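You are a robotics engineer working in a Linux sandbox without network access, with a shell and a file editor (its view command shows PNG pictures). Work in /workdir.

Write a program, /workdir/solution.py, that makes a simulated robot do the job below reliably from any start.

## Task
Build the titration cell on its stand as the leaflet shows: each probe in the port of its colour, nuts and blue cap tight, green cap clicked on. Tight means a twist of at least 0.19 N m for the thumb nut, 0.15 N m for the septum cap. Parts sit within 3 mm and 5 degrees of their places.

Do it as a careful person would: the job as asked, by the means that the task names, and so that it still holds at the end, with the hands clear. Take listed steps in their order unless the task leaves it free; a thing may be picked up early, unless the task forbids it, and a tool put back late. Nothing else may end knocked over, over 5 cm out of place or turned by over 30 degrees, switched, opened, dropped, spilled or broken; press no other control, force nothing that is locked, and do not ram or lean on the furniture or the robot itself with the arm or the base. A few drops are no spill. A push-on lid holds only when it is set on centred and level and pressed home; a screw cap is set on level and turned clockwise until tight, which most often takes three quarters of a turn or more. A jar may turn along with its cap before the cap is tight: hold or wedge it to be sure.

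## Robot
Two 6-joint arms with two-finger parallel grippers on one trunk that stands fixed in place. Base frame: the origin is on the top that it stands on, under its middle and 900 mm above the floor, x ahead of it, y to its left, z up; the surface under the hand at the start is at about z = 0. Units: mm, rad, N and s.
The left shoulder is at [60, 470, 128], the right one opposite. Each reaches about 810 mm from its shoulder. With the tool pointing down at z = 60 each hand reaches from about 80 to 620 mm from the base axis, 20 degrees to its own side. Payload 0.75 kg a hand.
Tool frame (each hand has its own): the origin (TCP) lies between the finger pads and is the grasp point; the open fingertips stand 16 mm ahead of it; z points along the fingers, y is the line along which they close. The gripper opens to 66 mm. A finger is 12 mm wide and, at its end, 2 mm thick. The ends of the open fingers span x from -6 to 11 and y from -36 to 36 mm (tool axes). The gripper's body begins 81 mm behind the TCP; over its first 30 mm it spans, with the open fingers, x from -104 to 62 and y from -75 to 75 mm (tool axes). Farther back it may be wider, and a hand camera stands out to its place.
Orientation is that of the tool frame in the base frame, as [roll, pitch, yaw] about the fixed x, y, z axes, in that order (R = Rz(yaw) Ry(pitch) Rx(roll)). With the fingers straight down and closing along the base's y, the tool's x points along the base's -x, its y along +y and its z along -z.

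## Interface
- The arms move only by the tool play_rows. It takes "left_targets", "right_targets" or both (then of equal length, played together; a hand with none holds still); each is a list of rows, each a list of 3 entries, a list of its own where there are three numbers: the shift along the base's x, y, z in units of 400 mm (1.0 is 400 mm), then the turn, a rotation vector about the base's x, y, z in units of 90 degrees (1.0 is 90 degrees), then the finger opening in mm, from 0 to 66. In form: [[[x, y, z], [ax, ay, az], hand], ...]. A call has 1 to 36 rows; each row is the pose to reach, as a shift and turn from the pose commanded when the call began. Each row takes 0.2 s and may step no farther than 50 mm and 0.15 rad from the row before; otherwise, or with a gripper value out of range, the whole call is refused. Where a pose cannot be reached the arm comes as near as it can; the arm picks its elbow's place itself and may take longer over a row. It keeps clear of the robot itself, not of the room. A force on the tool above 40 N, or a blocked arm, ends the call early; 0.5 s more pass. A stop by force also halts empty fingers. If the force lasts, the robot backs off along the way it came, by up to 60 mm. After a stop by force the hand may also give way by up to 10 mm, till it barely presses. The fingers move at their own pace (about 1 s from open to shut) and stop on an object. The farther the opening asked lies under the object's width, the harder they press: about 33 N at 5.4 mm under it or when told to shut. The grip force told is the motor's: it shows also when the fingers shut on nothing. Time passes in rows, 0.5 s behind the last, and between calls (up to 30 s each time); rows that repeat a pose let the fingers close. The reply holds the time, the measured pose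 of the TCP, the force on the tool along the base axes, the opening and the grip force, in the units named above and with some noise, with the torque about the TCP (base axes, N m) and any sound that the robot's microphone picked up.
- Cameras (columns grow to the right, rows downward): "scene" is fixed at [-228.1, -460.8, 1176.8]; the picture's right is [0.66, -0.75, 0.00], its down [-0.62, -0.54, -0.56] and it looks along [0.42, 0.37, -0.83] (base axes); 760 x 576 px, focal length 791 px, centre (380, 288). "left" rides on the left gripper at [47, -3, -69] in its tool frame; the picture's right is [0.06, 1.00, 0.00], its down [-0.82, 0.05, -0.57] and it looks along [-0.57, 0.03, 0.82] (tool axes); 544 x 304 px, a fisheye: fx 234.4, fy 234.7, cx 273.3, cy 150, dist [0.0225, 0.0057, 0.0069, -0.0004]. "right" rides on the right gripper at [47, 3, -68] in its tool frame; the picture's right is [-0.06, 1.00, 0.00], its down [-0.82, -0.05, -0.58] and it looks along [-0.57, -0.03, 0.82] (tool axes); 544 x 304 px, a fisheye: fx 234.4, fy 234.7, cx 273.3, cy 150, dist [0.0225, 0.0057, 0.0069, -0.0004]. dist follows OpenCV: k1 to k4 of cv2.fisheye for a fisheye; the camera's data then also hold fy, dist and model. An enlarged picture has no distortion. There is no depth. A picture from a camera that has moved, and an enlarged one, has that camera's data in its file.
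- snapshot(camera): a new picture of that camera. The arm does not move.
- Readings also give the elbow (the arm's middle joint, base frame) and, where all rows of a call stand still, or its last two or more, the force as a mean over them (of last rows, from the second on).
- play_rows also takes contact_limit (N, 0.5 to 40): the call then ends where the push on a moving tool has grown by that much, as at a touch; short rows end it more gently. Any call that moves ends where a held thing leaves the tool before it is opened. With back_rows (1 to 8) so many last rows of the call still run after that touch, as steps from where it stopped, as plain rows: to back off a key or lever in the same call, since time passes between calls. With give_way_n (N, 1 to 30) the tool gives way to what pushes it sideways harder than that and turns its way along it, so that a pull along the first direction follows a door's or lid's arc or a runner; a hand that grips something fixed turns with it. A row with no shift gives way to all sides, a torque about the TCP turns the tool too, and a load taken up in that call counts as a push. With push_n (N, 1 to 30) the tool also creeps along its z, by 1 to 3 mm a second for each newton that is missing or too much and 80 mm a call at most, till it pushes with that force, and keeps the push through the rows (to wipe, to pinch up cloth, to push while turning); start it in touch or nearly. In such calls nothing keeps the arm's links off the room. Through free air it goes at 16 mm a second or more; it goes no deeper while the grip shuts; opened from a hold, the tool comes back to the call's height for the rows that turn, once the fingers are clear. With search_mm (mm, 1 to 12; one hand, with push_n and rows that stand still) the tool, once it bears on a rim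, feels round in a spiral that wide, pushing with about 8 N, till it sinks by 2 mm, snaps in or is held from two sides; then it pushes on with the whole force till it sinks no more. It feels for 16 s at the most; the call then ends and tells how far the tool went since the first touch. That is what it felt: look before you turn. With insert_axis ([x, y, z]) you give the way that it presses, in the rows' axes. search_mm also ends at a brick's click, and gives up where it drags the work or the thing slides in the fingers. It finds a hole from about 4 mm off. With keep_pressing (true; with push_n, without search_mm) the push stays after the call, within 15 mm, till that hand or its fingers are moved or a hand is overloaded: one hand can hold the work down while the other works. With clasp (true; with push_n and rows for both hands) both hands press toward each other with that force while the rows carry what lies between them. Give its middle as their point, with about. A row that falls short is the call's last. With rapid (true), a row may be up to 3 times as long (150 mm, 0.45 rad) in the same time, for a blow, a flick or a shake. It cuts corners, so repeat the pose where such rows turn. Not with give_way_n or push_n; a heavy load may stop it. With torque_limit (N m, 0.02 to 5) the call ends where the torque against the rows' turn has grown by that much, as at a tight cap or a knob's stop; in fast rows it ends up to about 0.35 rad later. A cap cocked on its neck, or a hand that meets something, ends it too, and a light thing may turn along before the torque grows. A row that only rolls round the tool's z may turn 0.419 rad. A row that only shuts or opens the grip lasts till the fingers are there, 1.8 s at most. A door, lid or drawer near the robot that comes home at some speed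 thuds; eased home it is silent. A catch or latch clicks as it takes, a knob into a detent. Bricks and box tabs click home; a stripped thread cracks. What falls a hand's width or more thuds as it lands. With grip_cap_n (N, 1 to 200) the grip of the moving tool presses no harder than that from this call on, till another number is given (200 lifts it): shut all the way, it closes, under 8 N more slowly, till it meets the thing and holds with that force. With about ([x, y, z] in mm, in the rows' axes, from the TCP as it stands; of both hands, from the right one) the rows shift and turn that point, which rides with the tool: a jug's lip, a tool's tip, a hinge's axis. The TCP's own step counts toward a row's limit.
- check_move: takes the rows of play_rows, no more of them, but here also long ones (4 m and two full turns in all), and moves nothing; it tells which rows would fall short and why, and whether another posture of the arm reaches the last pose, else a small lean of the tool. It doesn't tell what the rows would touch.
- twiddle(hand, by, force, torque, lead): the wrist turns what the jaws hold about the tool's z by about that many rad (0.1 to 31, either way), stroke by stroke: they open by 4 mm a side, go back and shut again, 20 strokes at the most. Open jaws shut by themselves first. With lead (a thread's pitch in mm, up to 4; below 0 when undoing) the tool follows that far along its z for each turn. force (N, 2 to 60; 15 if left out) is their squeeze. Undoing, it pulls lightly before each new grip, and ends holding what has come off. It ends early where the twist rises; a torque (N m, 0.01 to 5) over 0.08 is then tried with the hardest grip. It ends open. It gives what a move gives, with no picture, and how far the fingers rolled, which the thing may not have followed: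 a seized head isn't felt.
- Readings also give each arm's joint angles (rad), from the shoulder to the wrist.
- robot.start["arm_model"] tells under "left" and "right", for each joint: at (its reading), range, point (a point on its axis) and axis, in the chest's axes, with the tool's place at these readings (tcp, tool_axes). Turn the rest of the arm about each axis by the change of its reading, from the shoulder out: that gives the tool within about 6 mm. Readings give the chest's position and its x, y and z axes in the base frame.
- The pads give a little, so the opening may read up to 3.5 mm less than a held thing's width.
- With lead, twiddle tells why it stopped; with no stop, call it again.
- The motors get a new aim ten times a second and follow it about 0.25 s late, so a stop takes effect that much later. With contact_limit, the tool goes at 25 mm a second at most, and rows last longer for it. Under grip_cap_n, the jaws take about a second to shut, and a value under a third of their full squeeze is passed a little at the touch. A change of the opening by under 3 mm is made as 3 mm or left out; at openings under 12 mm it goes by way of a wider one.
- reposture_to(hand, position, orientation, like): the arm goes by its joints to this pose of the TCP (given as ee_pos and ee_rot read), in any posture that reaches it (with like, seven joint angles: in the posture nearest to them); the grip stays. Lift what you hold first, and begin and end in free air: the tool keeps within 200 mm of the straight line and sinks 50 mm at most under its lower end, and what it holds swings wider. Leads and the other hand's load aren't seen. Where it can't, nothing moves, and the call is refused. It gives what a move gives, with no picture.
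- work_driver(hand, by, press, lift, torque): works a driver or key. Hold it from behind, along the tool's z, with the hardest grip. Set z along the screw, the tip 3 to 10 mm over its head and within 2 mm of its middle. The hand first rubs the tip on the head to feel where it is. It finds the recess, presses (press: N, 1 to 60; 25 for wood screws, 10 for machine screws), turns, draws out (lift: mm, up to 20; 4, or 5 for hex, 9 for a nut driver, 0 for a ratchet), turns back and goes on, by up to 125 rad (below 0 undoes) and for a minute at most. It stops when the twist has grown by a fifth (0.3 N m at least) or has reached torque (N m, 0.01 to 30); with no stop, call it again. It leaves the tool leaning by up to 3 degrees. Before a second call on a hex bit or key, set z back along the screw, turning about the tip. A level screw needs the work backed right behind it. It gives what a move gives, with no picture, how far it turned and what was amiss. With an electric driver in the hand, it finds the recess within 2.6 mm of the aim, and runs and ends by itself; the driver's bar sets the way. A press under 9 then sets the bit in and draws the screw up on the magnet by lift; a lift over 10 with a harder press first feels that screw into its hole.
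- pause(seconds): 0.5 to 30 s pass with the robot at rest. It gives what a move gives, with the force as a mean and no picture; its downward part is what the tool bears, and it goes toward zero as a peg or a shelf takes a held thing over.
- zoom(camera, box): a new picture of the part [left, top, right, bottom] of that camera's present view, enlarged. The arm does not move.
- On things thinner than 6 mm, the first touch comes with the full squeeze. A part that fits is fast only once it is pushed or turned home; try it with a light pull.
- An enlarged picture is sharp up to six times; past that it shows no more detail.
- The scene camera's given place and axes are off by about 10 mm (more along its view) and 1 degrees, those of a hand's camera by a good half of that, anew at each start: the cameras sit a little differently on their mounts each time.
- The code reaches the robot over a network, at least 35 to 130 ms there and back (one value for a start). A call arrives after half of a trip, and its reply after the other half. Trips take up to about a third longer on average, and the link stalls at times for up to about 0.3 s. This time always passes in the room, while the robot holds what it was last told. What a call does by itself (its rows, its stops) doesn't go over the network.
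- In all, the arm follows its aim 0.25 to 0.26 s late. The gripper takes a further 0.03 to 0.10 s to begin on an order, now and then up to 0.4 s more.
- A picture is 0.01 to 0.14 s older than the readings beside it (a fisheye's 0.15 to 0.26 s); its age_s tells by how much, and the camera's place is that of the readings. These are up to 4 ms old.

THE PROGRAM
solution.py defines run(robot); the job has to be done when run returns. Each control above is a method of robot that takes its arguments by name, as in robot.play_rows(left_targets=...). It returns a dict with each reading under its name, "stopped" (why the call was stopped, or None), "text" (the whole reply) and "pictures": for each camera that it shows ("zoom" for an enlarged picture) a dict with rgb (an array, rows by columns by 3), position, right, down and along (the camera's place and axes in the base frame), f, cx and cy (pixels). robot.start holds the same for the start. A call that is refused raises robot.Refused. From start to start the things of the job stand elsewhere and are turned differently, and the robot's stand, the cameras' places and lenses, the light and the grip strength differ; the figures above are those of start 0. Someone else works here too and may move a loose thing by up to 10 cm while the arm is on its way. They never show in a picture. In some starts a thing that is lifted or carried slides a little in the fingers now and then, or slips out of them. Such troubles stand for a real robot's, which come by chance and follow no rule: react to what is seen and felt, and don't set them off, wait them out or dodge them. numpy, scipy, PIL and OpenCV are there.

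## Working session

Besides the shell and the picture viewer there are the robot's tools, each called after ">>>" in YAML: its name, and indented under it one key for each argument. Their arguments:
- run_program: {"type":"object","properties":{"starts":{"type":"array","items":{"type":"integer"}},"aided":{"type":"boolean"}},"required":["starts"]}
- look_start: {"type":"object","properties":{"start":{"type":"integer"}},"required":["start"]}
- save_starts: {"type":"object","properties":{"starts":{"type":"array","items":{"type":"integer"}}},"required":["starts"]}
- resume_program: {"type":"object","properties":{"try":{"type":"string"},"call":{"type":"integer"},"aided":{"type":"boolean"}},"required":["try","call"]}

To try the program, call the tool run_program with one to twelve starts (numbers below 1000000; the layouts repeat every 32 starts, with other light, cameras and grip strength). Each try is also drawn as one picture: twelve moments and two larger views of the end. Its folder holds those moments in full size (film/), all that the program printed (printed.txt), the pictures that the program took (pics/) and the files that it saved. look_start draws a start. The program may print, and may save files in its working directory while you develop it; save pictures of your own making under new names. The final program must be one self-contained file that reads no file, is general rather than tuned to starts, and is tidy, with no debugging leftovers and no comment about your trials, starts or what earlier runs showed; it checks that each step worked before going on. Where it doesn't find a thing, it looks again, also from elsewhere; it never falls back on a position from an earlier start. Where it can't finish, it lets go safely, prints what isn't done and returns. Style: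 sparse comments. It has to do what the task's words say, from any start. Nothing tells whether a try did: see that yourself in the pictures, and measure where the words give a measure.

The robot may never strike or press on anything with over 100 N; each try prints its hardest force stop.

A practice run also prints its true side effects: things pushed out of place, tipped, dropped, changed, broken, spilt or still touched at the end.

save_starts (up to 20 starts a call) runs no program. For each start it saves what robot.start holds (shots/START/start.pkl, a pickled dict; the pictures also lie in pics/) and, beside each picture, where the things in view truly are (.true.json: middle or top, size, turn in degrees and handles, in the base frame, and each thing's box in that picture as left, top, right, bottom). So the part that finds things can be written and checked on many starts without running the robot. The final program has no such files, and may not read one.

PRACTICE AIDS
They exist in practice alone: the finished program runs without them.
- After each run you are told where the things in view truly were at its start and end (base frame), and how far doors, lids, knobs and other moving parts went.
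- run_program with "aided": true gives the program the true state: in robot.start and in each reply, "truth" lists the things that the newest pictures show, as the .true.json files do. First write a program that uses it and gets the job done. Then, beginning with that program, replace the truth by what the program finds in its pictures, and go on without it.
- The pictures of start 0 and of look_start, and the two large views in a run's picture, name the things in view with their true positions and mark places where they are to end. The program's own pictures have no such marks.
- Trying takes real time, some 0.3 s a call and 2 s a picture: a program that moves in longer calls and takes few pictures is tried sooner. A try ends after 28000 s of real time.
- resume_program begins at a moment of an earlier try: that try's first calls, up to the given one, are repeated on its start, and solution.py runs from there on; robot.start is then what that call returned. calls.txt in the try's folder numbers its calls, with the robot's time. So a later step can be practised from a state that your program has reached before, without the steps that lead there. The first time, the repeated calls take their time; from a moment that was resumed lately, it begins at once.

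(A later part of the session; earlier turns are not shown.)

```bash
cd /workdir; cat src/45_plan.py
```

```text
# ---------------------------------------------------------------- planning

Stance = namedtuple("Stance", "cost index above")
Plan = namedtuple("Plan", "cost side tilt grip")
Drag = namedtuple("Drag", "cost rod shift swept blocking")
Thread = namedtuple("Thread", "pitch turns torque")


class Hold:
    """Where a part is pinched: its width there, the height of the fingertips, and the point."""

    def __init__(self, width, tips, wall=0.0, back=0.0, pad=2.0, spare=22.0, steepest=45, lift=70.0):
        self.width, self.tips, self.wall, self.back, self.pad = width, tips, wall, back, pad
        self.opening, self.lift = min(width + spare, 66), lift
        self.tilts = [tilt for tilt in (0, 12, 24, 33, 40, 45, 52, 58, 64) if tilt <= steepest]

    def grips(self, tilt, step):
        """Poses of the tool in the part's frame: for each wall that it may take, all round the part."""
        tilt = tilt * DEG
        height = self.tips + 8 * np.cos(tilt) + (9.5 - self.pad) * np.sin(tilt)
        lean = rot(-EY * tilt) @ DOWN @ pose((-self.pad, 0, 8 - TIP))
        return [[rot(EZ * yaw * DEG) @ pose((-self.back, wall, height)) @ lean for yaw in range(0, 360, step)]
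                for wall in {self.wall, -self.wall}]


HOLDS = {
    "centring ring": Hold(8.2, 7.5, wall=34.7, spare=16),
    "glass": Hold(3, 58, wall=45.7, spare=18, lift=60),
    "cross": Hold(38, 3, pad=3.5, spare=16),
    "seal ring": Hold(11, 3, wall=44.5, spare=16),
    "head": Hold(21, PLATE + 2.5),
    "nut": Hold(26.4, 3.5, pad=0, spare=18),
    "septum": Hold(19.4, 7),
    "blue cap": Hold(31.3, 4, pad=0, spare=18),
    "drain tube": Hold(14, 88, spare=12, steepest=64, lift=82),
    "dosing tip": Hold(14, 88, spare=12, steepest=64, lift=82),
    "electrode": Hold(16, 88, spare=12, steepest=64, lift=82),
    "drying tube": Hold(24.2, 50, spare=12, steepest=64, lift=50),
    "green cap": Hold(24.8, 3, spare=18),
}
TURNING_LIFT = 36.0
ROD = Hold(6, 54, spare=26, steepest=64, lift=60)
# The stand, pulled by a rod, turns like a trailer whose hitch has a length between these.
HITCHES = 110, 400


def turns(shape):
    """The turns after which a shape is the same."""
    return [rot(EZ * yaw) for yaw in np.arange(0, 6.28, shape.turn or 15 * DEG)]


def with_margin(points, reach=0.0):
    """Adds to each point the room it needs, which grows with its distance from the fingertips."""
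    return np.c_[points, .05 * np.minimum(norm(points, axis=1) + reach, 300)]


@cache
def hand_points(opening):
    fingers = finger_shapes(0).surface(6)
    fingers = fingers[fingers[:, 2] < TIP - 5]
    return [with_margin(fingers + np.sign(fingers[:, 1:2]) * EY * opening / 2), with_margin(HAND.surface(11))]


def supposed(thing, moved):
    if moved.get(thing) is not None:
        return moved[thing]
    return supposed(thing.parent, moved) @ thing.local if isinstance(thing.parent, Thing) else thing.T


def backed(T, by, slant):
    """A tool pose drawn back: straight up, or along the fingers."""
    return T @ pose(-EZ * by) if slant else pose(EZ * by) @ T


class Room:
    """What an arm has to keep clear of, with some things moved or (None) taken away."""
    FOREARM_POINTS = with_margin(FOREARM.surface(22), 300)

    def __init__(self, world, side, moved={}, more=()):
        bodies = [*world.fixtures(), *more]
        bodies += [(t.shape, supposed(t, moved)) for t in world.things if t.known and moved.get(t, 0) is not None]
        self.side, self.limb = side, world.limbs[side]
        self.solids = [(solid, inv(T)) for shape, T in bodies for solid in shape.solids]
        corners = [carry(T, solid.corners) for shape, T in bodies for solid in shape.solids]
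        self.low, self.high = np.array([c.min(0) for c in corners]), np.array([c.max(0) for c in corners])

    def gap(self, points, margins, most, floor=True):
        margins = np.broadcast_to(margins, len(points))
        least = min((points[:, 2] - margins).min(), most) if floor else most
        low, high = self.low - most - margins.max(), self.high + most + margins.max()
        for i in np.flatnonzero(((low < points.max(0)) & (high > points.min(0))).all(1)):
            near = ((points > low[i]) & (points < high[i])).all(1)
            if near.any():
                solid, back = self.solids[i]
                least = min(least, (solid.distance(carry(back, points[near])) - margins[near]).min())
        return least

    def arm_gap(self, q, opening, load=None, most=18.0):
        frames = chain(self.side, q)
        clouds = [(frames[-1], points) for points in hand_points(round(opening))]
        clouds += [(frames[2], self.FOREARM_POINTS)] + ([] if load is None else [(frames[-1], load)])
        return min(self.gap(carry(T, points[:, :3]), points[:, 3], most) for T, points in clouds)

    def stance(self, tools, opening, column, slant=False):
        """The cost, index and upper joint angles of the best tool pose to come down to, or None."""
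        options, best = [], None
        for i, T in enumerate(tools):
            ends = [solve_joints(self.side, backed(T, height, slant)) for height in (0, column)]
            if reach(self.side, T[:3, 3]) > 185 and all(map(self.limb.allows, ends)):
                options.append((12 * abs(ends[0][3]) + ends[0][5] ** 2 / 2 + 2 / ends[1][2] ** 2, i, ends))
        for cost, i, (low, high) in sorted(options, key=lambda option: option[:2]):
            if best and cost >= best.cost:
                break
            gap = 7.0
            for share in np.linspace(0, 1, int(column / 30) + 2):
                if gap > 1:
                    q = follow(self.side, low + (high - low) * share, backed(tools[i], column * share, slant))
                    gap = self.arm_gap(q, opening, most=gap)
            cost += (7 - gap) ** 2 / 2
            if gap > 1 and not (best and cost >= best.cost):
                best = Stance(cost, i, high)
        return best

    def route(self, start, goal, opening, load=None):
        """Waypoints from start to goal, by way of raised postures where the straight way is not free."""
        nodes = [start, *raised(self.side, start), *raised(self.side, goal), goal]
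        half, last = len(nodes) // 2, len(nodes) - 1
        ends = [self.arm_gap(q, opening, load) for q in (start, goal)]

        @cache
        def free(a, b):
            length = joint_travel(nodes[a], nodes[b])
            shares = np.linspace(0, 1, int(length / 22) + 2)[1:]
            for share in sorted(shares, key=lambda share: share * 7.3 % 1):
                q = nodes[a] + (nodes[b] - nodes[a]) * share
                needed = min(16, *(gap - 2 + joint_travel(q, end) / 10 for gap, end in zip(ends, (start, goal))))
                if not self.limb.allows(q, 0) or self.arm_gap(q, opening, load, needed + 1) < needed:
                    return False
            return True

        ways = [list(dict.fromkeys((0, a, b, last))) for a in range(half) for b in range(half, last + 1)]
        ways.sort(key=lambda way: sum(joint_travel(nodes[a], nodes[b]) + 40 for a, b in zip(way, way[1:])))
        for way in ways:
            if all(free(*leg) for leg in sorted(zip(way, way[1:]), key=lambda leg: leg[0] < half <= leg[1])):
                return [nodes[i] for i in way[1:]]
        raise Trouble("there is no free way for the arm")


def raised(side, q):
    """Postures with the wrist higher and, as needed or by choice, nearer."""
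    x, y, z = chain(side, q)[4, :3, 3] - shoulder(side)
    for rise, share in ((50, 1), (110, 1), (180, 1), (270, 1), (60, .75), (180, .7), (300, .6)):
        height = min(z + rise, 500)
        radius = np.clip(np.hypot(x, y) * share, 220, np.sqrt(592 ** 2 - height ** 2))
        change = posture(side, radius, 0, height + 128 - LINKS[5, 2])[1:3] - q[1:3]
        yield q + np.r_[0, change, 0, -change.sum(), 0]


class Seat:
    """Where a part is let go. It may first touch at mouth above that, comes down from column, and falls by drop."""

    def __init__(self, parent, local, mouth=0.0, column=0.0, push=6.0, drop=0.0, hold=None, thread=None):
        self.parent, self.local, self.mouth, self.column = parent, local, mouth, max(column, mouth + 28)
        self.push, self.drop, self.hold, self.thread = push, drop, hold, thread

    @property
    def T(self):
        return self.parent.T @ self.local


def seats(world):
    """The kinds of parts and their seats, in the leaflet's order."""
    stand, head = world["stand"], world["head"]

    def on(parent, z, at=(0, 0), **more):
        return Seat(parent, pose((*at, z)), **more)

    by_one_arm = Hold(10, 3.5, back=14.5, pad=3.5, spare=12, steepest=12)
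    return [("centring ring", on(stand, DECK + 2, mouth=5, column=130)),
            ("glass", on(stand, DECK + 2, mouth=16, column=130)),
            ("cross", on(stand, DECK + 30, column=72, push=0, drop=24, hold=by_one_arm)),
            ("seal ring", on(stand, HEAD_HEIGHT - 12, mouth=7, column=55)),
            ("head", on(stand, HEAD_HEIGHT, mouth=28)),
            *[("nut", on(stand, ROD_TOP - 8, rod, mouth=8, thread=Thread(1, 6, .3))) for rod in RODS],
            ("septum", on(head, 26, mouth=6, push=26)),
            ("blue cap", on(head, 27, mouth=13, thread=Thread(3, 1, .25))),
            *[(kind, on(head, PLATE - depth, PORTS[kind], mouth=depth, push=14)) for kind, depth in
              (("drain tube", 66), ("dosing tip", 66), ("electrode", 66), ("drying tube", 13))],
            ("green cap", on(world["drying tube"], 71, mouth=9, push=26))]


def room_for(world, side, thing, seat, moved={}):
    """The room without the part, and without the glass if the fingers have to enter it."""
    return Room(world, side, {**moved, thing: None, **({world["glass"]: None} if seat.drop else {})})


def plan_transfer(world, thing, start, seat, moved={}, failed=()):
    """The best plan by which one arm takes the thing from start to its seat, or None."""
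    hold, shape = seat.hold or HOLDS[thing.kind], thing.shape
    rooms = {side: (Room(world, side, {**moved, thing: None}), room_for(world, side, thing, seat, moved))
             for side in SIDES}
    plans = []
    for tilt, side in product(hold.tilts, SIDES):
        if plans and tilt >= min(plan.cost for plan in plans):
            break
        doubt = 14 * sum((plan.side, plan.tilt) == (side, tilt) for plan in failed)
        for grips in hold.grips(tilt, 90 if thing.kind == "cross" else 15):
            for choice in [[grip] for grip in grips] if shape.turn else [grips]:
                places = [seat.T @ turn @ choice[0] for turn in turns(shape)]
                place = rooms[side][1].stance(places, hold.width + 8, seat.column)
                pick = place and rooms[side][0].stance([start @ grip for grip in choice], hold.opening, hold.lift)
                if pick:
                    plans.append(Plan(tilt + doubt + place.cost + pick.cost, side, tilt, choice[pick.index]))
    return min(plans, key=lambda plan: plan.cost, default=None)


def plan_turn(world, thing):
    """The arm that can spin its upright hand round a nut or a cap."""
    hold, plans = HOLDS[thing.kind], []
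    grips = hold.grips(0, 15)[0]
    for side, limb in world.limbs.items():
        room = Room(world, side, {thing: None})
        stance = room.stance([thing.T @ grip for grip in grips], hold.opening, TURNING_LIFT)
        if stance:
            q = solve_joints(side, thing.T @ grips[stance.index])
            if all(room.arm_gap(np.r_[q[:5], roll], hold.opening) > 0 for roll in np.linspace(-2.7, 2.7, 12)):
                plans.append(Plan(stance.cost + joint_travel(limb.angles, q) / 100, side, 0, grips[stance.index]))
    if not plans:
        raise Trouble(f"no arm has room to turn the {thing.kind}")
    return min(plans, key=lambda plan: plan.cost)


def plan_order(world, waiting):
    """Of the probes and their seats, the order in which they are least in each other's way."""
    @cache
    def best(left):
        moved = {thing: seat.T for thing, seat in waiting.items() if thing not in left}
        orders = []
        for thing in left:
            plan = plan_transfer(world, thing, thing.T, waiting[thing], moved)
            cost, rest = best(tuple(other for other in left if other is not thing))
            orders.append((cost + (plan.cost if plan else 999) ** 2, [thing] + rest))
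        return min(orders, key=lambda order: order[0], default=(0, []))

    return best(tuple(waiting))[1]


def free_spots(world, thing, avoid):
    """Places on the table or the mat where the thing has room, with how much."""
    spots = np.array([(x, y, 9.0) for x in range(20, 680, 22) for y in range(-640, 641, 22)])
    spots = spots[np.minimum(reach("left", spots), reach("right", spots)) < 570]
    bodies = world.fixtures() + [(t.shape, t.T) for t in world.things if t.known and t is not thing] + avoid
    gaps = np.min([solid.distance(carry(inv(T), spots + EZ * z)) for shape, T in bodies for solid in shape.solids
                   for z in (0, 55) if solid.high[2] > 5], axis=0) - thing.shape.width / 2
    for spot, gap in zip(spots[gaps > 22], gaps[gaps > 22]):
        height = world.ground_at(thing, spot)[0]
        if height != 2:
            yield np.array([*spot[:2], height]), gap


def plan_relay(world, thing, seat, avoid=[], moved={}):
    """A stop on the table, from which the thing can go on to its seat, and the plan to get there."""
    def strain(place, gap):
        there = min(max(reach(side, place), reach(side, thing.middle), 570) for side in SIDES)
        onward = min(max(reach(side, place), 520) + max(reach(side, goal), 480) for side in SIDES)
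        return there + 2 * onward - 2 * min(gap, 70) + .05 * norm(place - thing.middle)

    goal, tried = moved.get(world["stand"], world["stand"].T)[:3, 3], []
    for place, _ in sorted(free_spots(world, thing, avoid), key=lambda spot: strain(*spot)):
        if len(tried) < 40 and all(norm(place - other) > 40 for other in tried):
            tried.append(place)
            stop = Seat(GROUND, pose(place, EZ * yaw_of(thing.T)), column=HOLDS[thing.kind].lift, push=0)
            plan = plan_transfer(world, thing, thing.T, stop)
            if plan and (moved or plan_transfer(world, thing, stop.T, seat)):
                return stop, plan
    raise Trouble(f"no arm can bring the {thing.kind} to its place")


def upright_room(world, place):
    """By how many mm the better arm can reach past a place with its hand upright above the cell."""
    rooms = []
    for side, limb in world.limbs.items():
        x, y, _ = place - shoulder(side)
        radius, waist = np.hypot(x, y), (np.arctan2(y, x) - limb.errors[0]) * SIDES[side]
        rooms.append(min(524 - radius, radius - 230, (waist - LOWEST[0] - SPARE[0]) * radius))
    return max(rooms)


def probe_lean(world, place, probes):
    """How far (degrees) a hand has to lean to bring the probes from their rack to a cell at that place."""
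    def lean(side, place, z):
        tilts = np.arange(0, 91, 2) * DEG
        x, y, _ = place - shoulder(side)
        fits = np.hypot(np.hypot(x, y) - 200 * np.sin(tilts), z - 128 + 200 * np.cos(tilts)) < 590
        beyond = max(0, LOWEST[0] + SPARE[0] - np.arctan2(y, x) * SIDES[side]) * np.hypot(x, y)
        return tilts[fits].min(initial=np.pi / 2) / DEG + beyond / 4

    return max(min(max(lean(side, probe.middle, 200), lean(side, place, 270)) for side in SIDES) for probe in probes)


def site_room(world, T):
    return min(upright_room(world, place) for place in carry(T, np.c_[RODS + [(0, 0)], np.zeros(4)]))


def trail(T, rod, shift, hitch, share=1.0):
    """The stand's pose when one rod has been pulled by shift; the rest swings in behind it, as a trailer does."""
    ahead = swing(T[:3, :3] @ rod * (1, 1, 0), shift)[2]
    turn = ahead - 2 * np.arctan(np.tan(ahead / 2) * np.exp(-norm(shift) * share / hitch))
    return pose(carry(T, rod) + shift * share, EZ * turn) @ rot(log(T)[:3]) @ pose(-rod)


def plan_pull(world, rod, shift, ends, moved):
    """The arm and the grip, in the frame of the rod's foot, with which a rod can be pulled by shift."""
    stand, plans = world["stand"], []
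    foot = pose(carry(stand.T, rod))
    for side in SIDES:
        rooms = [Room(world, side, {**moved, stand: T}) for T in (stand.T, *ends)]
        for tilt in ROD.tilts:
            grips = [grip for grip in ROD.grips(tilt, 15)[0] if world.limbs[side].allows(
                solve_joints(side, pulled(side, foot, shift) @ grip))]
            grips = [grip for grip in grips if all(room.stance([pulled(side, foot, shift) @ grip], ROD.opening, ROD.lift, True)
                                                   for room in rooms[1:])]
            stance = rooms[0].stance([foot @ grip for grip in grips], ROD.opening, ROD.lift, True)
            if stance:
                plans.append(Plan(tilt + stance.cost, side, tilt, grips[stance.index]))
                break
    return min(plans, key=lambda plan: plan.cost, default=None)


def pulled(side, foot, shift):
    """The frame of a rod's foot after a pull, turned along with the arm."""
    before = (foot[:3, 3] - shoulder(side)) * (1, 1, 0)
    return pose(foot[:3, 3] + shift, swing(before, before + shift))


def plan_drag(world, probes, upright):
    """Where to pull the stand so that the probes and, if upright, the threads can be reached.
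    None if it may stay."""
    stand = world["stand"]

    def strain(T):
        room = site_room(world, T) if upright else 99
        return max(probe_lean(world, T[:3, 3], probes), 40) + 1.5 * max(0, 24 - room) + 500 * (room < 4)

    present = strain(stand.T)
    if site_room(world, stand.T) > 4 if upright else present <= 60:
        return None
    small = [t for t in world.things if t.known and t.parent is GROUND and t.kind in HOLDS]
    fixed = Room(world, "left", dict.fromkeys(small + world.group(stand)))
    outline = stand.shape.solids[0].surface(14)
    outline = outline[(outline[:, 2] < 5) & (abs(outline[:, :2]).max(1) > 70)] * (1, 1, 0)
    at_first, options = fixed.gap(carry(stand.T, outline), 0, 15, floor=False), []
    for at, x, y in product(RODS, range(-420, 201, 15), range(-300, 301, 15)):
        rod, shift = np.array([*at, 0]), np.array([x, y, 0.0])
        if norm(shift) > 25 and angle_between(stand.T[:3, :3] @ rod, shift) < 80 * DEG:
            cost = max(strain(trail(stand.T, rod, shift, hitch)) for hitch in HITCHES) + .04 * norm(shift)
            options.append((cost, rod, shift))
    best = None
    for cost, rod, shift in sorted(options, key=lambda option: option[0]):
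        if cost > min(present, 300, best.cost if best else 300):
            break
        shares = np.linspace(0, 1, int(norm(shift) / 20) + 2)[1:]
        swept = [(trail(stand.T, rod, shift, hitch, share), share) for share in shares[::-1] for hitch in HITCHES]
        if any(fixed.gap(carry(T, outline), 0, 15, floor=False) < min(12, at_first - 3 + share * norm(shift) / 15)
               for T, share in swept):
            continue
        swept = [T for T, _ in swept]
        blocking = [t for t in small if min(stand.shape.solids[0].distance(carry(inv(T) @ t.T, t.shape.corners)).min()
                                            - 14 * (k < 2) for k, T in enumerate(swept)) < 8]
        cost += 4 * len(blocking)
        if not best or cost < best.cost:
            plan = plan_pull(world, rod, shift, swept[:2], dict.fromkeys(blocking))
            best = Drag(cost, rod, shift, swept, blocking) if plan else best
    if not best and upright:
        raise Trouble("the stand cannot be brought within reach")
    return best
```

```bash
cd /workdir; cat src/50_job.py src/90_run.py
```

```text
# ---------------------------------------------------------------- looking

Sight = namedtuple("Sight", "seen missed")
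WIDE = [100, 0, 444, 150]
TILES = [[x, y, x + 380, y + 288] for x, y in ((90, 30), (330, 130), (60, 200), (290, 288))]
# Views of the table from a hand: radius, bearing, height, tilt and roll.
OUTLOOKS = [(280, 10, 315, 0, 40), (450, -5, 340, 30, 0), (320, -35, 315, 0, -70),
            (450, -40, 340, 30, 0), (450, -72, 340, 25, 0), (300, -70, 315, 0, 70)]
PARKED = 240, 60, 315


def outlook(side, radius, bearing, z, tilt=0, roll=0):
    return posture(side, radius, bearing * DEG * SIDES[side], z, tilt * DEG, roll * DEG * SIDES[side])


def box_of(thing, T=None, grow=0.0):
    corners = thing.shape.corners
    return carry(thing.T if T is None else T, list(product(*zip(corners.min(0) - grow, corners.max(0) + grow))))


def cells_around(place):
    return np.array([(place[0] + x, place[1] + y, 0) for x in (-45, 45) for y in (-45, 45)])


class Lookout:
    """Takes pictures and moves the arms through free air."""

    def __init__(self, robot):
        self.robot, self.world = robot, World()
        self.arms = {side: Arm(robot, limb) for side, limb in self.world.limbs.items()}
        self.lenses = robot.start["pictures"]

    def look(self, source, box=None):
        """Takes a picture and tells which known things it shows, or fails to show, in their places."""
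        world = self.world
        if box is None:
            world.take_in(source, self.robot.snapshot(camera=source)["pictures"][source])
        else:
            world.take_in(source, self.robot.zoom(camera=source, box=box)["pictures"]["zoom"])
        if source in self.arms and not self.arms[source].held:
            world.see_fingers()
        matches = world.track_all().items()
        return Sight({thing for thing, match in matches if match.seen},
                     {thing for thing, match in matches if match.missed})

    def look_at(self, source, *points):
        lens, scene = self.lenses[source], source == "scene"
        points = carry(inv((self.world.scene if scene else self.world.limbs[source].mount).T), np.vstack(points))
        angle = np.arccos(unit(points)[:, 2:])
        uv = unit(points[:, :2]) * (np.tan(angle) if scene else angle) * lens["f"] + (lens["cx"], lens["cy"])
        bounds = np.array([(0, 0), (760, 576)] if scene else [(80, 0), (464, 220)])
        half = np.clip(np.ptp(uv, axis=0) / 2 + 8, 50, np.ptp(bounds, axis=0) / 2)
        middle = np.clip((uv.min(0) + uv.max(0)) / 2, bounds[0] + half, bounds[1] - half)
        return self.look(source, [int(v) for v in (*(middle - half), *(middle + half))])

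    def travel(self, arm, goal, opening=None):
        """Goes to a posture, once the other arm is out of the way."""
        for other in self.arms.values():
            if other is not arm:
                self.park(other)
        self.go(arm, goal, opening or arm.opening)

    def go(self, arm, goal, opening):
        arm.withdraw()
        other = next(other.limb for other in self.arms.values() if other is not arm)
        room, load = Room(self.world, arm.side, {arm.held: None}, other.bodies() + [(finger_shapes(66), other.T)]), None
        if arm.held:
            load = with_margin(carry(arm.held.local, arm.held.shape.surface(8)))
        way = room.route(arm.limb.angles, goal, max(opening, arm.limb.width), load)
        arm.opening = opening
        arm.go(*way)

    def park(self, arm):
        goal = outlook(arm.side, *PARKED)
        if joint_travel(arm.limb.angles, goal) > 100:
            self.go(arm, goal, arm.opening)

    def survey(self):
        """Finds all things and, from seeing them with each hand, the errors of the arms."""
        world = self.world
        for side, arm in self.arms.items():
            arm.shift(EZ * (315 - arm.limb.T[2, 3]), step=30)
            arm.go(outlook(side, 280, -20, 315), outlook(side, *PARKED))
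        for box in [None] + TILES:
            self.look("scene", box)
            if box is None:
                world.find_leaflet()
            world.discover_all()
        for side, arm in self.arms.items():
            for view in OUTLOOKS:
                arm.go(outlook(side, *view))
                self.look(side, WIDE)
                world.discover_all()
            arm.go(outlook(side, *PARKED))
        self.look("scene")
        world.leaflet_score -= .1
        world.find_leaflet()
        world.discover_all()

    def check_table(self):
        """Notices things that someone has moved."""
        for thing in self.look("scene").missed:
            if thing.parent is GROUND and thing not in self.look_at("scene", box_of(thing, grow=110)).seen:
                self.world.discover(thing, cells_around(thing.middle))

    def views(self, place):
        """Takes one picture after another, first of the surroundings of a place and then of all."""
        yield self.look_at("scene", place + circle(170, 0, n=8))
        for side in sorted(SIDES, key=lambda side: reach(side, place)):
            for view in sorted(OUTLOOKS, key=lambda view: norm(chain(side, outlook(side, *view))[-1, :3, 3] - place)):
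                self.travel(self.arms[side], outlook(side, *view))
                yield self.look(side, WIDE)
            self.park(self.arms[side])
            for box in TILES:
                yield self.look("scene", box)

    def find(self, thing):
        """Searches for a thing that is not where it was."""
        self.world.declare(thing, False)
        for _ in self.views(thing.middle):
            if self.world.discover(thing):
                return
        raise Trouble(f"the {thing.kind} cannot be found")

    def sight(self, arm, thing):
        """Looks at a thing with the hand's camera; it may have been moved meanwhile."""
        tips = carry(arm.limb.tool.T, [(0, y * (arm.limb.width / 2 + 14), z) for y in (-1, 1) for z in (TIP, -10)])
        for grow in (8, 25, 40):
            if thing in self.look_at(arm.side, box_of(thing, grow=grow), tips).seen:
                return
            thing.base.unsettle()
        self.find(thing.base)
        raise Trouble(f"the {thing.kind} was not where it had been")

    def locate_stand(self, arm):
        """Measures anew where the stand is, with the scene camera and a hand's."""
        stand = self.world["stand"]
        marker = self.world.marker(stand)
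        for _ in range(3):
            sights = [self.look_at(source, box_of(stand, grow=30)) for source in ("scene", arm.side)]
            if any(marker in sight.seen for sight in sights):
                return
            stand.unsettle()
        self.find(stand)


# ---------------------------------------------------------------- handling parts

class Hands(Lookout):
    def settle(self, arm, part, goal, within, any_yaw=True):
        """Steers part, a pose in the tool frame, till it is sideways within so many mm of the goal."""
        for _ in range(4):
            arm.steer(part, goal, any_yaw=any_yaw)
            miss = pose_miss(arm.limb.tool.T @ part, goal)
            if norm(miss[3:5]) < within and abs(miss[5]) < 1.6:
                return

    def approach(self, arm, thing, grip, hold, column):
        """Brings the open fingers round a thing."""
        def above():
            stance = Room(self.world, arm.side, {thing: None}).stance([thing.T @ grip], hold.opening, column)
            if not stance:
                raise Trouble(f"there is no room to take the {thing.kind}")
            return stance.above

        self.travel(arm, above(), hold.opening)
        self.sight(arm, thing)
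        above()
        arm.exit = EZ, (thing.T @ grip)[:3, 3] + EZ * column
        hover = min(thing.shape.height - hold.tips, 24) + 9
        arm.steer(inv(grip), pose(EZ * hover) @ thing.T, any_yaw=False, step=14)
        self.sight(arm, thing)
        self.settle(arm, inv(grip), thing.T, 1.0, any_yaw=False)

    def pick(self, arm, thing, grip, hold):
        self.approach(arm, thing, grip, hold, hold.lift)
        if not arm.pinch(hold):
            thing.unsettle()
            raise Trouble(f"the fingers missed the {thing.kind}")
        thing.attach(arm.limb.tool)
        thing.loosen(spread(2.5, 2, 1, 1) if hold.wall else spread(1, 2 * (thing.shape.turn > 0), .8, .5))
        arm.held, arm.held_width = thing, arm.limb.width
        arm.withdraw()

    def watch(self, arm, seat, source):
        """Measures where the held part sits in the fingers and where its seat is."""
        thing, base = arm.held, seat.parent.base
        thing.loosen(spread(.3, .2, .2, .2))
        for grow in (0, 12, 24):
            grow += 20 * (source == "scene")
            sight = self.look_at(source, box_of(thing, grow=grow + 6), box_of(thing, seat.T, grow + 22))
            astray = base and self.world.marker(base) in sight.missed
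            if not astray and (source == "scene" or thing not in sight.missed):
                return
            (base if astray else thing).unsettle()
        if astray:
            self.find(base)
            raise Trouble(f"the {base.kind} was not where it had been")

    def place(self, arm, seat):
        """Sets the held part into its seat and lets go of it."""
        thing = arm.held
        hold, any_yaw = seat.hold or HOLDS[thing.kind], not thing.shape.turn
        options = [seat.local @ turn for turn in turns(thing.shape)]
        stance = room_for(self.world, arm.side, thing, seat).stance(
            [seat.parent.T @ local @ inv(thing.local) for local in options], hold.width + 8, seat.column)
        if not stance:
            raise Trouble(f"there is no room to set the {thing.kind} down")
        local = options[stance.index]

        def goal(height):
            return pose(EZ * height) @ seat.parent.T @ local

        def height():
            return thing.T[2, 3] - goal(0)[2, 3]

        def lower(*heights, **more):
            arm.steer(thing.local, *map(goal, heights), any_yaw=any_yaw, **more)

        def entered():
            note("entered", height())
            return height() < seat.mouth - min(seat.mouth, 7) / 2

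        self.travel(arm, stance.above)
        arm.exit = EZ, arm.limb.tool.T[:3, 3]
        self.watch(arm, seat, arm.side)
        if seat.column > seat.mouth + 50:
            lower(seat.column - 5, seat.mouth + 28, step=16)
            self.watch(arm, seat, arm.side)
        for attempt in range(3):
            lower(seat.mouth + 9)
            self.watch(arm, seat, "scene")
            self.watch(arm, seat, arm.side)
            self.settle(arm, thing.local, goal(seat.mouth + 3.5), .6, any_yaw)
            lower(max(seat.mouth - 7, -1), step=4, touch=True)
            if not seat.mouth or entered():
                break
            arm.press(seat.push)
            if entered():
                break
            if attempt:
                arm.feel_for_hole(8)
                if entered():
                    break
            arm.shift(EZ * 10)
            thing.loosen(spread(2, 1 - any_yaw, 1, 1))
            seat.parent.base.loosen(spread(0, .5, 1, 0))
        else:
            raise Trouble(f"the {thing.kind} does not go in")
        if height() > 6:
            arm.shift(-EZ * (height() - 2), step=5, touch=True, contact_limit=20)
        if seat.push:
            arm.press(seat.push)
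        note("seated", height())
        if height() > 4:
            raise Trouble(f"the {thing.kind} does not go home")
        arm.relax()
        self.let_go(arm, seat, hold)

    def let_go(self, arm, seat, hold):
        thing, arm.held = arm.held, None
        thing.attach(seat.parent)
        arm.set_opening(hold.width + 8)
        if seat.parent is GROUND:
            thing.loosen(spread(1, 2 * (thing.shape.turn > 0), 1, 1))
        else:
            local = seat.local @ rot(EZ * yaw_of(inv(seat.local) @ thing.local)) @ pose(-EZ * seat.drop)
            thing.reset(seat.parent, local, spread(.7, thing.shape.turn > 0, .5 + seat.drop / 10, 1))

    def check(self, arm, thing, seat):
        """Looks whether a part has stayed in its seat."""
        arm.withdraw()
        for _ in range(2):
            sights = [self.look_at(source, box_of(thing, grow=30)) for source in (arm.side, "scene")]
            off = log(inv(seat.local) @ thing.local) + np.r_[0, 0, 0, EZ * seat.drop]
            note("ended", [(thing in s.seen, thing in s.missed) for s in sights], off * (57, 57, 57, 1, 1, 1))
            if any(thing in sight.seen for sight in sights) or thing.kind in ("glass", "cross"):
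                break
            thing.loosen(spread(2, 0, 2, 2))

    def transfer(self, thing, seat, plan):
        """Takes a thing to a seat; if that fails, it is put back."""
        arm, hold = self.arms[plan.side], seat.hold or HOLDS[thing.kind]
        mouth = RACK_TOP - SLOTS[thing.kind][2] if thing.kind in SLOTS else 0
        origin = Seat(thing.parent, thing.local, mouth, hold.lift, push=4, hold=hold)
        try:
            self.pick(arm, thing, plan.grip, hold)
            self.check_table()
            self.place(arm, seat)
        except Dropped:
            arm.held = None
            thing.attach(GROUND)
            self.world.declare(thing, False)
            raise
        except Trouble as trouble:
            note("trouble", trouble)
            if arm.held:
                self.place(arm, origin)
            raise

    def turn(self, thing, thread, turns, easy=0.0):
        """Screws a nut or cap down by so many turns or till it is tight. Returns how far, and whether it is."""
        hold = HOLDS[thing.kind]
        plan = plan_turn(self.world, thing)
        arm = self.arms[plan.side]
        if arm.exit is None or norm(pose_miss(arm.limb.tool.T, thing.T @ plan.grip)[3:]) > 2.5 \
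                or angle_between(arm.limb.tool.T[:3, 2], -thing.T[:3, 2]) > 2 * DEG:
            self.approach(arm, thing, plan.grip, hold, TURNING_LIFT)
        went, tight = arm.screw(hold, thread, turns * 2 * np.pi, easy * 2 * np.pi)
        went /= 2 * np.pi
        note("turned", went, tight)
        thing.local = thing.local @ pose(-EZ * thread.pitch * went)
        thing.loosen(spread(0, 0, 0, .5))
        thing.base.loosen(spread(0, 3, 2, 0))
        arm.withdraw()
        self.locate_stand(arm)
        return went, tight

    def pull(self, drag):
        """Draws the stand over the table by one of its rods."""
        stand = self.world["stand"]
        plan = plan_pull(self.world, drag.rod, drag.shift, drag.swept[:2], {})
        if not plan:
            raise Trouble("there is no room to pull the stand")
        arm = self.arms[plan.side]

        def foot():
            return pose(carry(stand.T, drag.rod))

        stance = Room(self.world, arm.side).stance([foot() @ plan.grip], ROD.opening, ROD.lift, True)
        self.travel(arm, stance.above, ROD.opening)
        before = foot()
        self.locate_stand(arm)
        if norm(foot() - before) > 12:
            raise Trouble("the stand was not where it had been")
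        arm.exit = -arm.limb.tool.T[:3, 2], arm.limb.tool.T[:3, 3]
        arm.steer(np.eye(4), backed(foot() @ plan.grip, 25, True), any_yaw=False)
        self.look_at(arm.side, box_of(stand))
        self.settle(arm, np.eye(4), foot() @ plan.grip, 1.5, any_yaw=False)
        if not arm.pinch(ROD):
            raise Trouble("the fingers missed the rod")
        start = arm.limb.tool.T[:3, 3]
        try:
            arm.steer(np.eye(4), pulled(arm.side, foot(), drag.shift) @ plan.grip, any_yaw=False, step=6, touch=True)
        finally:
            shift = (arm.limb.tool.T[:3, 3] - start) * (1, 1, 0)
            stand.reset(GROUND, trail(stand.T, drag.rod, shift, 200), spread(.15, 12, 14, .2))
            arm.relax()
            arm.set_opening(ROD.opening)
            arm.exit = -arm.limb.tool.T[:3, 2], backed(arm.limb.tool.T, ROD.lift, True)[:3, 3]
        arm.withdraw()
        self.locate_stand(arm)


# ---------------------------------------------------------------- the job

class Job(Hands):
    def persist(self, step, tries=5):
        """Repeats a step till it tells that it is done."""
        reason = "it takes too many moves"
        for _ in range(tries):
            try:
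                result = step()
                if result:
                    return result
            except (Trouble, self.robot.Refused) as trouble:
                note("trouble", trouble)
                reason = trouble
                if any(arm.held for arm in self.arms.values()):
                    break
        raise Trouble(reason)

    def arrange(self, upright):
        """Brings the stand to where the arms can work on it."""
        world, stand = self.world, self.world["stand"]

        def step():
            for thing in (stand, world["rack"]):
                if not thing.known:
                    self.find(thing)
            drag = plan_drag(world, [world[kind] for kind in SLOTS], upright)
            if not drag:
                return True
            note("DRAG", drag.rod, drag.shift, [t.kind for t in drag.blocking], stand.T[:3, 3], yaw_of(stand.T) / DEG)
            for thing in drag.blocking:
                avoid = [(stand.shape, T) for T in drag.swept]
                self.transfer(thing, *plan_relay(world, thing, None, avoid, {stand: drag.swept[0]}))
            self.pull(drag)

        self.persist(step, 7)

    def fit(self, kind, seat):
        world, failed = self.world, []

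        def step():
            thing = min((t for t in world.things if t.kind == kind and not t.fitted),
                        key=lambda t: (not t.known, norm(t.middle - seat.T[:3, 3])))
            for needed in (seat.parent.base, thing.base):
                if not needed.known:
                    self.find(needed)
            plan = plan_transfer(world, thing, thing.T, seat, failed=failed)
            if not plan and kind in SLOTS:
                raise Trouble(f"no arm can bring the {kind} to its port")
            if not plan:
                return self.transfer(thing, *plan_relay(world, thing, seat))
            failed.append(plan)
            self.transfer(thing, seat, plan)
            thing.fitted = True
            if not seat.thread:
                self.check(self.arms[plan.side], thing, seat)
            return thing

        thing = self.persist(step, 6)
        if seat.thread:
            self.fasten(thing, seat.thread)

    def fasten(self, thing, thread):
        """Nuts are run down short of the head first and then tightened in turn, so that it stays level."""
        mates = [t for t in self.world.things if t.kind == thing.kind]
        easy = max(thread.turns - 1.2, 0)
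        if not all(mate.fitted for mate in mates):
            return self.persist(lambda: self.turn(thing, thread, thread.turns - .6, easy))
        self.persist(lambda: self.turn(thing, thread, thread.turns + 1.5, easy))
        for mate in [mate for mate in mates if mate is not thing] + [thing] * (len(mates) > 1):
            self.persist(lambda: self.turn(mate, thread, 2))

    def build(self):
        self.survey()
        self.arrange(upright=True)
        self.todo = seats(self.world)
        self.work()

    def work(self):
        while self.todo:
            kind, seat = self.todo[0]
            if kind in SLOTS:
                waiting = {self.world[k]: s for k, s in self.todo if k in SLOTS}
                if len(waiting) == len(SLOTS):
                    self.arrange(upright=False)
                kind = plan_order(self.world, waiting)[0].kind
                seat = dict(self.todo)[kind]
            self.fit(kind, seat)
            self.todo.remove((kind, seat))
        for arm in self.arms.values():
            self.park(arm)
def run(robot):
    try:
        Job(robot).build()
    except Trouble as trouble:
        print("Not done:", trouble)
```

```bash
cd /workdir; cat src/30_belief.py src/35_world.py
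```

```text
# ---------------------------------------------------------------- what is believed

def spread(tilt=0.0, yaw=0.0, side=0.0, up=0.0):
    return np.array([tilt * DEG, tilt * DEG, yaw * DEG, side, side, up])


class Belief:
    """One Kalman filter over the errors of the arms, the cameras and the places of all things."""
    SIZE = 200

    def __init__(self):
        self.P = np.zeros((self.SIZE, self.SIZE))
        self.members, self.used = [], 0

    def enrol(self, member, size):
        member.index = slice(self.used, self.used + size)
        self.used += size
        self.members.append(member)

    def relate(self, frame, thing):
        """The thing's pose in the frame, and how its error (own axes) hangs on the state."""
        T = thing.T
        J = adjoint(inv(T)) @ (thing.jacobian() - frame.jacobian())
        return inv(frame.T) @ T, J

    def correct(self, J, info, pull):
        """Takes in a measure of J x, in information form."""
        PJ = self.P @ J.T
        mix = np.linalg.inv(np.eye(len(J)) + info @ J @ PJ)
        change = PJ @ mix @ pull
        self.P -= PJ @ mix @ info @ PJ.T
        # Large corrections leave errors of second order behind.
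        self.P = (self.P + self.P.T) / 2 + np.diag((.04 * change) ** 2)
        for member in self.members:
            member.nudge(change[member.index])

    def blend(self, index, rows, sigma=0.0):
        """Replaces the errors at index by rows @ state plus fresh noise."""
        self.P[index] = rows @ self.P
        self.P[:, index] = self.P @ rows.T
        self.P[index, index] += np.diag(np.ones(len(rows)) * sigma ** 2)


class Ground:
    T, base = np.eye(4), None

    def jacobian(self):
        return np.zeros((6, Belief.SIZE))


GROUND = Ground()


class Frame:
    """An uncertain pose relative to a parent."""

    def __init__(self, belief, parent=GROUND, local=np.eye(4), sigma=0.0):
        self.belief = belief
        belief.enrol(self, 6)
        self.reset(parent, local, sigma)

    @property
    def T(self):
        return self.parent.T @ self.local

    def jacobian(self):
        J = self.parent.jacobian()
        J[:, self.index] += adjoint(self.T)
        return J

    def nudge(self, change):
        self.local = self.local @ exp(change)

    def loosen(self, sigma, keep=1.0):
        self.belief.blend(self.index, np.eye(Belief.SIZE)[self.index] * keep, sigma)

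    def reset(self, parent, local, sigma):
        self.parent, self.local = parent, local
        self.loosen(sigma, 0.0)

    def attach(self, parent):
        self.local, J = self.belief.relate(parent, self)
        self.belief.blend(self.index, J)
        self.parent = parent

    def rides_on(self, frame):
        return self.parent is frame or isinstance(self.parent, Frame) and self.parent.rides_on(frame)


class Limb:
    """An arm's true pose: its readings, the offsets and sag of its joints, and what these leave over."""
    DOUBT = np.r_[np.array([1.3, 1.3, 1.3, 2, 2, 2]) * DEG, 0, .002, .004, .01, .01, 0]
    SLOP = spread(.25, .25, 1.2, 1.2)

    def __init__(self, belief, side):
        self.side, self.errors, self.width = side, np.zeros(12), 66.0
        belief.enrol(self, 12)
        belief.blend(self.index, np.zeros((12, Belief.SIZE)), self.DOUBT)
        self.read(np.zeros(6))
        self.tool = Frame(belief, self, sigma=self.SLOP)
        self.mount = Frame(belief, self.tool)
        self.last_look = None

    def read(self, q):
        self.q, self.load = q, gravity_load(chain(self.side, q))
        self.nudge(0)

    def nudge(self, change):
        self.errors = self.errors + change
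        self.angles = self.q + self.errors[:6] + self.errors[6:] * self.load
        self.frames = chain(self.side, self.angles)
        self.T = self.frames[-1]

    def jacobian(self):
        J, twists = GROUND.jacobian(), joint_twists(self.frames)
        J[:, self.index] = np.hstack([twists, twists * self.load])
        return J

    def as_read(self, angles):
        return angles - self.errors[:6] - self.errors[6:] * gravity_load(chain(self.side, angles))

    def allows(self, angles, spare=SPARE):
        if angles is None:
            return False
        q = (angles - self.errors[:6]) * (SIDES[self.side], 1, 1, 1, 1, 1)
        return (q > LOWEST + spare).all() and (q < HIGHEST - spare).all()

    def age(self):
        """What a picture told of the leftover error fades as the arm moves away."""
        if self.last_look is not None:
            moved = pose_miss(self.last_look, self.T)
            keep = np.exp(-(norm(moved[3:]) + 200 * norm(moved[:3]) + 1) / 600)
            self.tool.local = exp(log(self.tool.local) * keep)
            self.tool.loosen(self.SLOP * np.sqrt(1 - keep ** 2), keep)
        self.last_look = self.T

    def bodies(self):
        return [(UPPER_ARM, self.frames[1]), (FOREARM, self.frames[2]), (HAND, self.tool.T)]


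class Thing(Frame):
    def __init__(self, belief, kind):
        super().__init__(belief)
        self.kind, self.shape = kind, SHAPES[kind]
        self.known, self.fitted, self.credit = False, False, 0

    @property
    def middle(self):
        return carry(self.T, self.shape.middle)

    @property
    def base(self):
        """The lowest of the things that carry it."""
        return self.parent.base if isinstance(self.parent, Thing) else self

    def unsettle(self):
        """Allows for its having been nudged."""
        lift = .02 if self.kind in ("stand", "rack") else 1
        self.loosen(spread(4 * lift, 5 * (self.shape.turn > 0), 5, 2.5 * lift))


LEAFLET_LEAN = 30 * DEG
LEAFLET = Shape([Solid([(x, y, z) for x in (-213, 213)
                        for y, z in ((-4, 0), (150, 267), (157, 265), (195, 0))])])
# How dark the leaflet is printed, in squares of 17 mm.
LEAFLET_PRINT = np.array([list(row) for row in (
    "244544444443311111111110 233444344443322111221111 211243124422244113431232 "
    "111212343224413334314511 135423675225423555324521 256523444335424656424521 "
    "333323234423334455433321 322242114521254224642211 237411231212322253213411 "
    "136411452125732397225511 135311452356654676424521 322231221344455556522311 "
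    "321251011521112234542111 113111015940011126874101 115210015851001017984000 "
    "013211025651000017774000 114431112321111123333111 ").split()], np.float32)
TABLE = np.array([(x, y, 0.0) for x in range(60, 900, 160) for y in range(-640, 641, 160)])

# Round stand-ins by which the large things are found before their turn is known.
BLOBS = {kind: Shape([drum(radius, 0, height, .1, colour)]) for kind, radius, height, colour in
         (("stand", 92, 30, BEIGE), ("rack", 130, 4, GREY), ("head", 60, 14, GREY))}
BLOBS["glass"] = glass_shape(GREEN * 7)
LOADED_RACK = Shape(SHAPES["rack"].solids, [SHAPES[kind].edges + np.outer(np.eye(6)[0], slot)
                                            for kind, slot in SLOTS.items()], 2 * np.pi)
# How much of its outline a thing has to show to be found.
NEEDED = dict.fromkeys(SHAPES, .72) | {"stand": .55, "rack": .62, "head": .65, "glass": .48}


class World:
    """Where everything is, as far as the pictures have shown."""

    def __init__(self):
        self.belief = Belief()
        self.limbs = {side: Limb(self.belief, side) for side in SIDES}
        self.scene, self.camera = Frame(self.belief), Frame(self.belief)
        self.things = [Thing(self.belief, kind) for kind in SHAPES for _ in range(3 if kind == "nut" else 1)]
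        self.leaflet, self.leaflet_score = None, .45
        self.balance, self.picture, self.source = {}, None, None

    def __getitem__(self, kind):
        return next(thing for thing in self.things if thing.kind == kind)

    def missing(self):
        return [thing for thing in self.things if not thing.known]

    def group(self, thing):
        return [other for other in self.things if other is thing or other.rides_on(thing)]

    def declare(self, thing, known):
        for member in self.group(thing):
            member.known, member.credit = known, 1

    def marker(self, thing):
        """What a thing is best known by: the stand hides under its head."""
        return self["head"] if self["head"].fitted and thing is self["stand"] else thing

    def fixtures(self):
        out = [(MAST, np.eye(4))] + [(FOOT, pose(shoulder(side) * (1, 1, 0))) for side in SIDES]
        return out + ([] if self.leaflet is None else [(LEAFLET, self.leaflet)])

    def take_in(self, source, data):
        """Makes a picture the present one."""
        first = source not in self.balance
        if first:
            self.balance[source] = balance_of(data["rgb"])
        self.picture, self.source = Picture(data, self.balance[source]), source
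        stated = self.picture.stated
        if source == "scene":
            if first:
                self.scene.reset(GROUND, stated, np.r_[np.full(3, .7 * DEG), 8, 8, 13])
            self.camera.reset(self.scene, np.eye(4), np.r_[np.full(3, 1e-4), .1, .1, .5])
            return
        limb = self.limbs[source]
        if first:
            limb.stated_mount = inv(chain(source, limb.q)[-1]) @ stated
            limb.mount.reset(limb.tool, limb.stated_mount, np.r_[np.full(3, .4 * DEG), 4.5, 4, 7.5])
        limb.read(follow(source, limb.q, stated @ inv(limb.stated_mount)))
        limb.age()
        self.camera.reset(limb.mount, np.eye(4), np.r_[np.full(3, 3e-4), .05, .05, .05])

    def blockers(self, thing):
        out = [(shape, T, 8) for shape, T in self.fixtures()]
        for side, limb in self.limbs.items():
            own = side == self.source
            out += [(shape, T, 8) for shape, T in limb.bodies()[:1 if own else 3]]
            out.append((finger_shapes(round(limb.width)), limb.tool.T, .5 if own else 3))
        out += [(other.shape, other.T, -.5 if other.parent is thing or thing.parent is other else 1)
                for other in self.things if other.known and other is not thing
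                and (thing.kind, other.kind) != ("cross", "glass")]
        back = inv(self.camera.T)
        return [(shape, back @ T, grow) for shape, T, grow in out]

    def match(self, frame, shape, blockers, doubt=0.0):
        T, J = self.belief.relate(self.camera, frame)
        return Match(self.picture, shape, T, J @ self.belief.P @ J.T + np.diag(np.ones(6) * doubt ** 2), blockers)

    def accept(self, frame, match):
        T, J = self.belief.relate(self.camera, frame)
        offset = log(inv(T) @ match.guess)
        floor = .08 + .25 * T[2, 3] / match.picture.f
        blur = np.linalg.inv(np.eye(6) + match.info * spread(.15, .1, floor, floor) ** 2)
        pull = (match.info + match.prior) @ match.twist + match.info @ offset
        self.belief.correct(J, blur @ match.info, blur @ pull)

    def see_fingers(self):
        limb = self.limbs[self.source]
        match = self.match(limb.tool, fingertips(limb.width), [])
        if match.score > .78 and match.surprise < 30:
            self.accept(limb.tool, match)
        return match

    def track(self, thing):
        """Looks for a known thing where it is believed to be; a loose one that keeps missing there is lost."""
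        match = self.match(thing, thing.shape, self.blockers(thing))
        vague = np.sqrt(np.diag(match.spread)[3:].sum()) > 15
        needed = NEEDED[thing.kind] - (.08 if vague else .17 * (thing.kind != "glass"))
        match.seen = match.score > needed and match.surprise < 30 and match.shown > (.4 if vague else .15)
        match.missed = not match.seen and match.shown > .4
        if match.seen:
            self.accept(thing, match)
            thing.credit = min(thing.credit + 1, 3)
        elif match.shown > .7 and match.score < needed - .1 and thing.parent is GROUND and len(self.group(thing)) == 1:
            thing.credit -= 1
            thing.known = thing.credit >= 0
        return match

    def track_all(self):
        """Tracks the things that show most clearly first."""
        known = [thing for thing in self.things if thing.known and not self.hidden(thing)]
        return {thing: self.track(thing) for thing in sorted(
            known, key=lambda t: (t.kind in ("stand", "glass", "cross"), -t.shape.radius))}

    def hidden(self, thing):
        """Glass shows too faintly between the fingers, and it distorts what lies under it."""
        if thing.kind == "glass":
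            return thing.parent is not GROUND and not isinstance(thing.parent, Thing) or self["seal ring"].fitted
        cover = {"centring ring": "glass", "cross": "seal ring", "septum": "blue cap"}.get(thing.kind)
        return cover and thing.fitted and self[cover].fitted

    def ground_at(self, thing, place):
        """Height at which a thing rests at a place, and the doubt of its pose there."""
        rack, size = self["rack"], thing.shape.width / 2
        if rack.known and thing is not rack:
            outside = (abs(carry(inv(rack.T), place)[:2]) - (125, 110)).max()
            if outside < -size - 10:
                return 4.0, spread(.3, 0, 0, .3)
            if outside < size + 10:
                return 2.0, spread(min(8, 110 / size), 0, 0, 2)
        return 0.0, spread(.15, 0, 0, .2)

    def scan(self, shape, cells, reach, step):
        """Poses on the table, within reach of the cells, at which the picture looks most like the shape."""
        picture, back, found = self.picture, inv(self.camera.T), []
        side = np.arange(-reach, reach + step / 2, step)
        shifts = np.stack(np.meshgrid(side, side, [0]), -1).reshape(-1, 3)
        for cell in cells:
            middle = cell + EZ * shape.middle[2]
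            slides = picture.pixel(carry(back, middle + shifts))
            if not picture.inside(slides).any() or carry(back, middle)[2] < 60:
                continue
            slides = (slides - picture.pixel(carry(back, middle))).astype(np.float32)
            for yaw in np.arange(0, shape.turn + 1e-3, 2 * step / shape.radius):
                T = back @ pose(cell, EZ * yaw)
                points, normals, colours = shape.outline(inv(T)[:3, 3], 24 + int(shape.radius / 4))
                uv, normals, scale = picture.project(T, points, normals)
                uv = uv.astype(np.float32)[:, None] + slides
                score = picture.support(uv, normals, colours, max(1, .6 * step * np.median(scale)))
                score = score.mean(0).reshape(len(side), -1)
                peaks = np.flatnonzero((score == cv2.dilate(score, np.ones((7, 7)))) & (score > .2))
                found += [(score.flat[i], cell + shifts[i], yaw) for i in peaks]
        return [entry[1:] for entry in sorted(found, key=lambda entry: -entry[0])[:200]]

    def is_free(self, thing, place):
        """Whether the thing could stand there without being inside another."""
        height = 1.5 if thing.shape.width > 70 else 8
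        points = place + np.vstack([circle(.3 * thing.shape.width, height, n=6), height * EZ])
        others = [(t.shape, t.T) for t in self.things if t.known and t is not thing] + self.fixtures()
        return not any(norm(carry(T, shape.middle) - place) < shape.radius + thing.shape.radius
                       and shape.distance(carry(inv(T), points)).min() < 0 for shape, T in others)

    def discover(self, thing, cells=TABLE):
        """Searches the present picture for a thing whose place is not known."""
        marker = self.marker(thing)
        offset = inv(thing.T) @ marker.T
        shape = LOADED_RACK if thing.kind == "rack" else marker.shape
        blockers, back = self.blockers(thing), inv(self.camera.T)
        step, reach = np.clip(shape.radius / 6, 2.8, 7.5), 80
        probes = shape.surface(8)[thin(len(shape.surface(8)), 30)]

        def best(found, count):
            return list(islice(((place, yaw) for place, yaw in found if self.is_free(marker, place) and in_view(
                self.picture, back @ pose(place, EZ * yaw), probes, blockers).mean() > .4), count))

        blob = BLOBS.get(marker.kind)
        found = self.scan(blob or shape, cells + EZ * offset[2, 3], reach, blob.radius / 5 if blob else step)
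        if blob and shape.turn:
            found = self.scan(shape, [place for place, _ in best(found, 3)], blob.radius / 2.5, step)
        matches = []
        for place, yaw in best(found, 6):
            height, doubt = self.ground_at(thing, place)
            T = pose(place + EZ * height, EZ * yaw)
            ray = inv(back @ T)[:3, 3] * .02
            wide = np.diag((doubt + spread(1, 5 * (shape.turn > 0), step * .7, 1)) ** 2)
            wide[3:, 3:] += np.outer(ray, ray)
            match = Match(self.picture, shape, back @ T, wide, blockers)
            matches.append((match.score * min(1, .5 + match.shown), match, T, doubt))
        score, match, T, doubt = max(matches, key=lambda entry: entry[0], default=(0,) * 4)
        if score < NEEDED[marker.kind]:
            return False
        thing.reset(GROUND, T @ inv(offset), doubt + spread(0, 15 * (shape.turn > 0), 80, 0))
        self.accept(marker, match)
        if thing.kind == "rack":
            for kind, slot in SLOTS.items():
                if self[kind].parent is GROUND:
                    self[kind].reset(thing, pose(slot), spread(1, 0, 1, .3))
        self.declare(thing, True)
        return True

    def discover_all(self):
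        for thing in self.missing():
            if thing.kind not in SLOTS and not isinstance(thing.parent, Thing):
                self.discover(thing)

    def find_leaflet(self):
        """Slides the leaflet's print over planes that lean as it does."""
        picture, back = self.picture, inv(self.camera.T)
        rows, columns = LEAFLET_PRINT.shape
        across, up = np.meshgrid(np.arange(-700, 700, 8.67), (rows - np.arange(rows)) * 17.46)
        for yaw, depth in product(np.radians([a + b for a in (-90, 90) for b in range(-24, 25, 3)]),
                                  range(-900, 900, 8)):
            T = rot(EZ * yaw) @ pose(EY * depth)
            if not 150 < T[0, 3] < 900 or inv(back @ T)[:3, 3] @ (0, -np.cos(LEAFLET_LEAN), .5) < 100:
                continue
            points = np.stack([across, up * np.sin(LEAFLET_LEAN), up * np.cos(LEAFLET_LEAN)], -1)
            uv = picture.pixel(carry(back @ T, points))
            dark = -picture.sample(uv, int(np.clip(np.log2(12 * picture.f / norm((back @ T)[:3, 3])), 0, 4))).sum(-1)
            dark = np.maximum(dark - np.percentile(dark, 30), 0) ** .5
            for half in (0, 1):
                score = cv2.matchTemplate(dark[:, half::2].copy(), LEAFLET_PRINT ** .5, cv2.TM_CCOEFF_NORMED)[0]
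                if score.max() > self.leaflet_score:
                    middle = across[0, half::2][score.argmax():][:columns].mean()
                    self.leaflet, self.leaflet_score = T @ pose(EX * middle), score.max()
```

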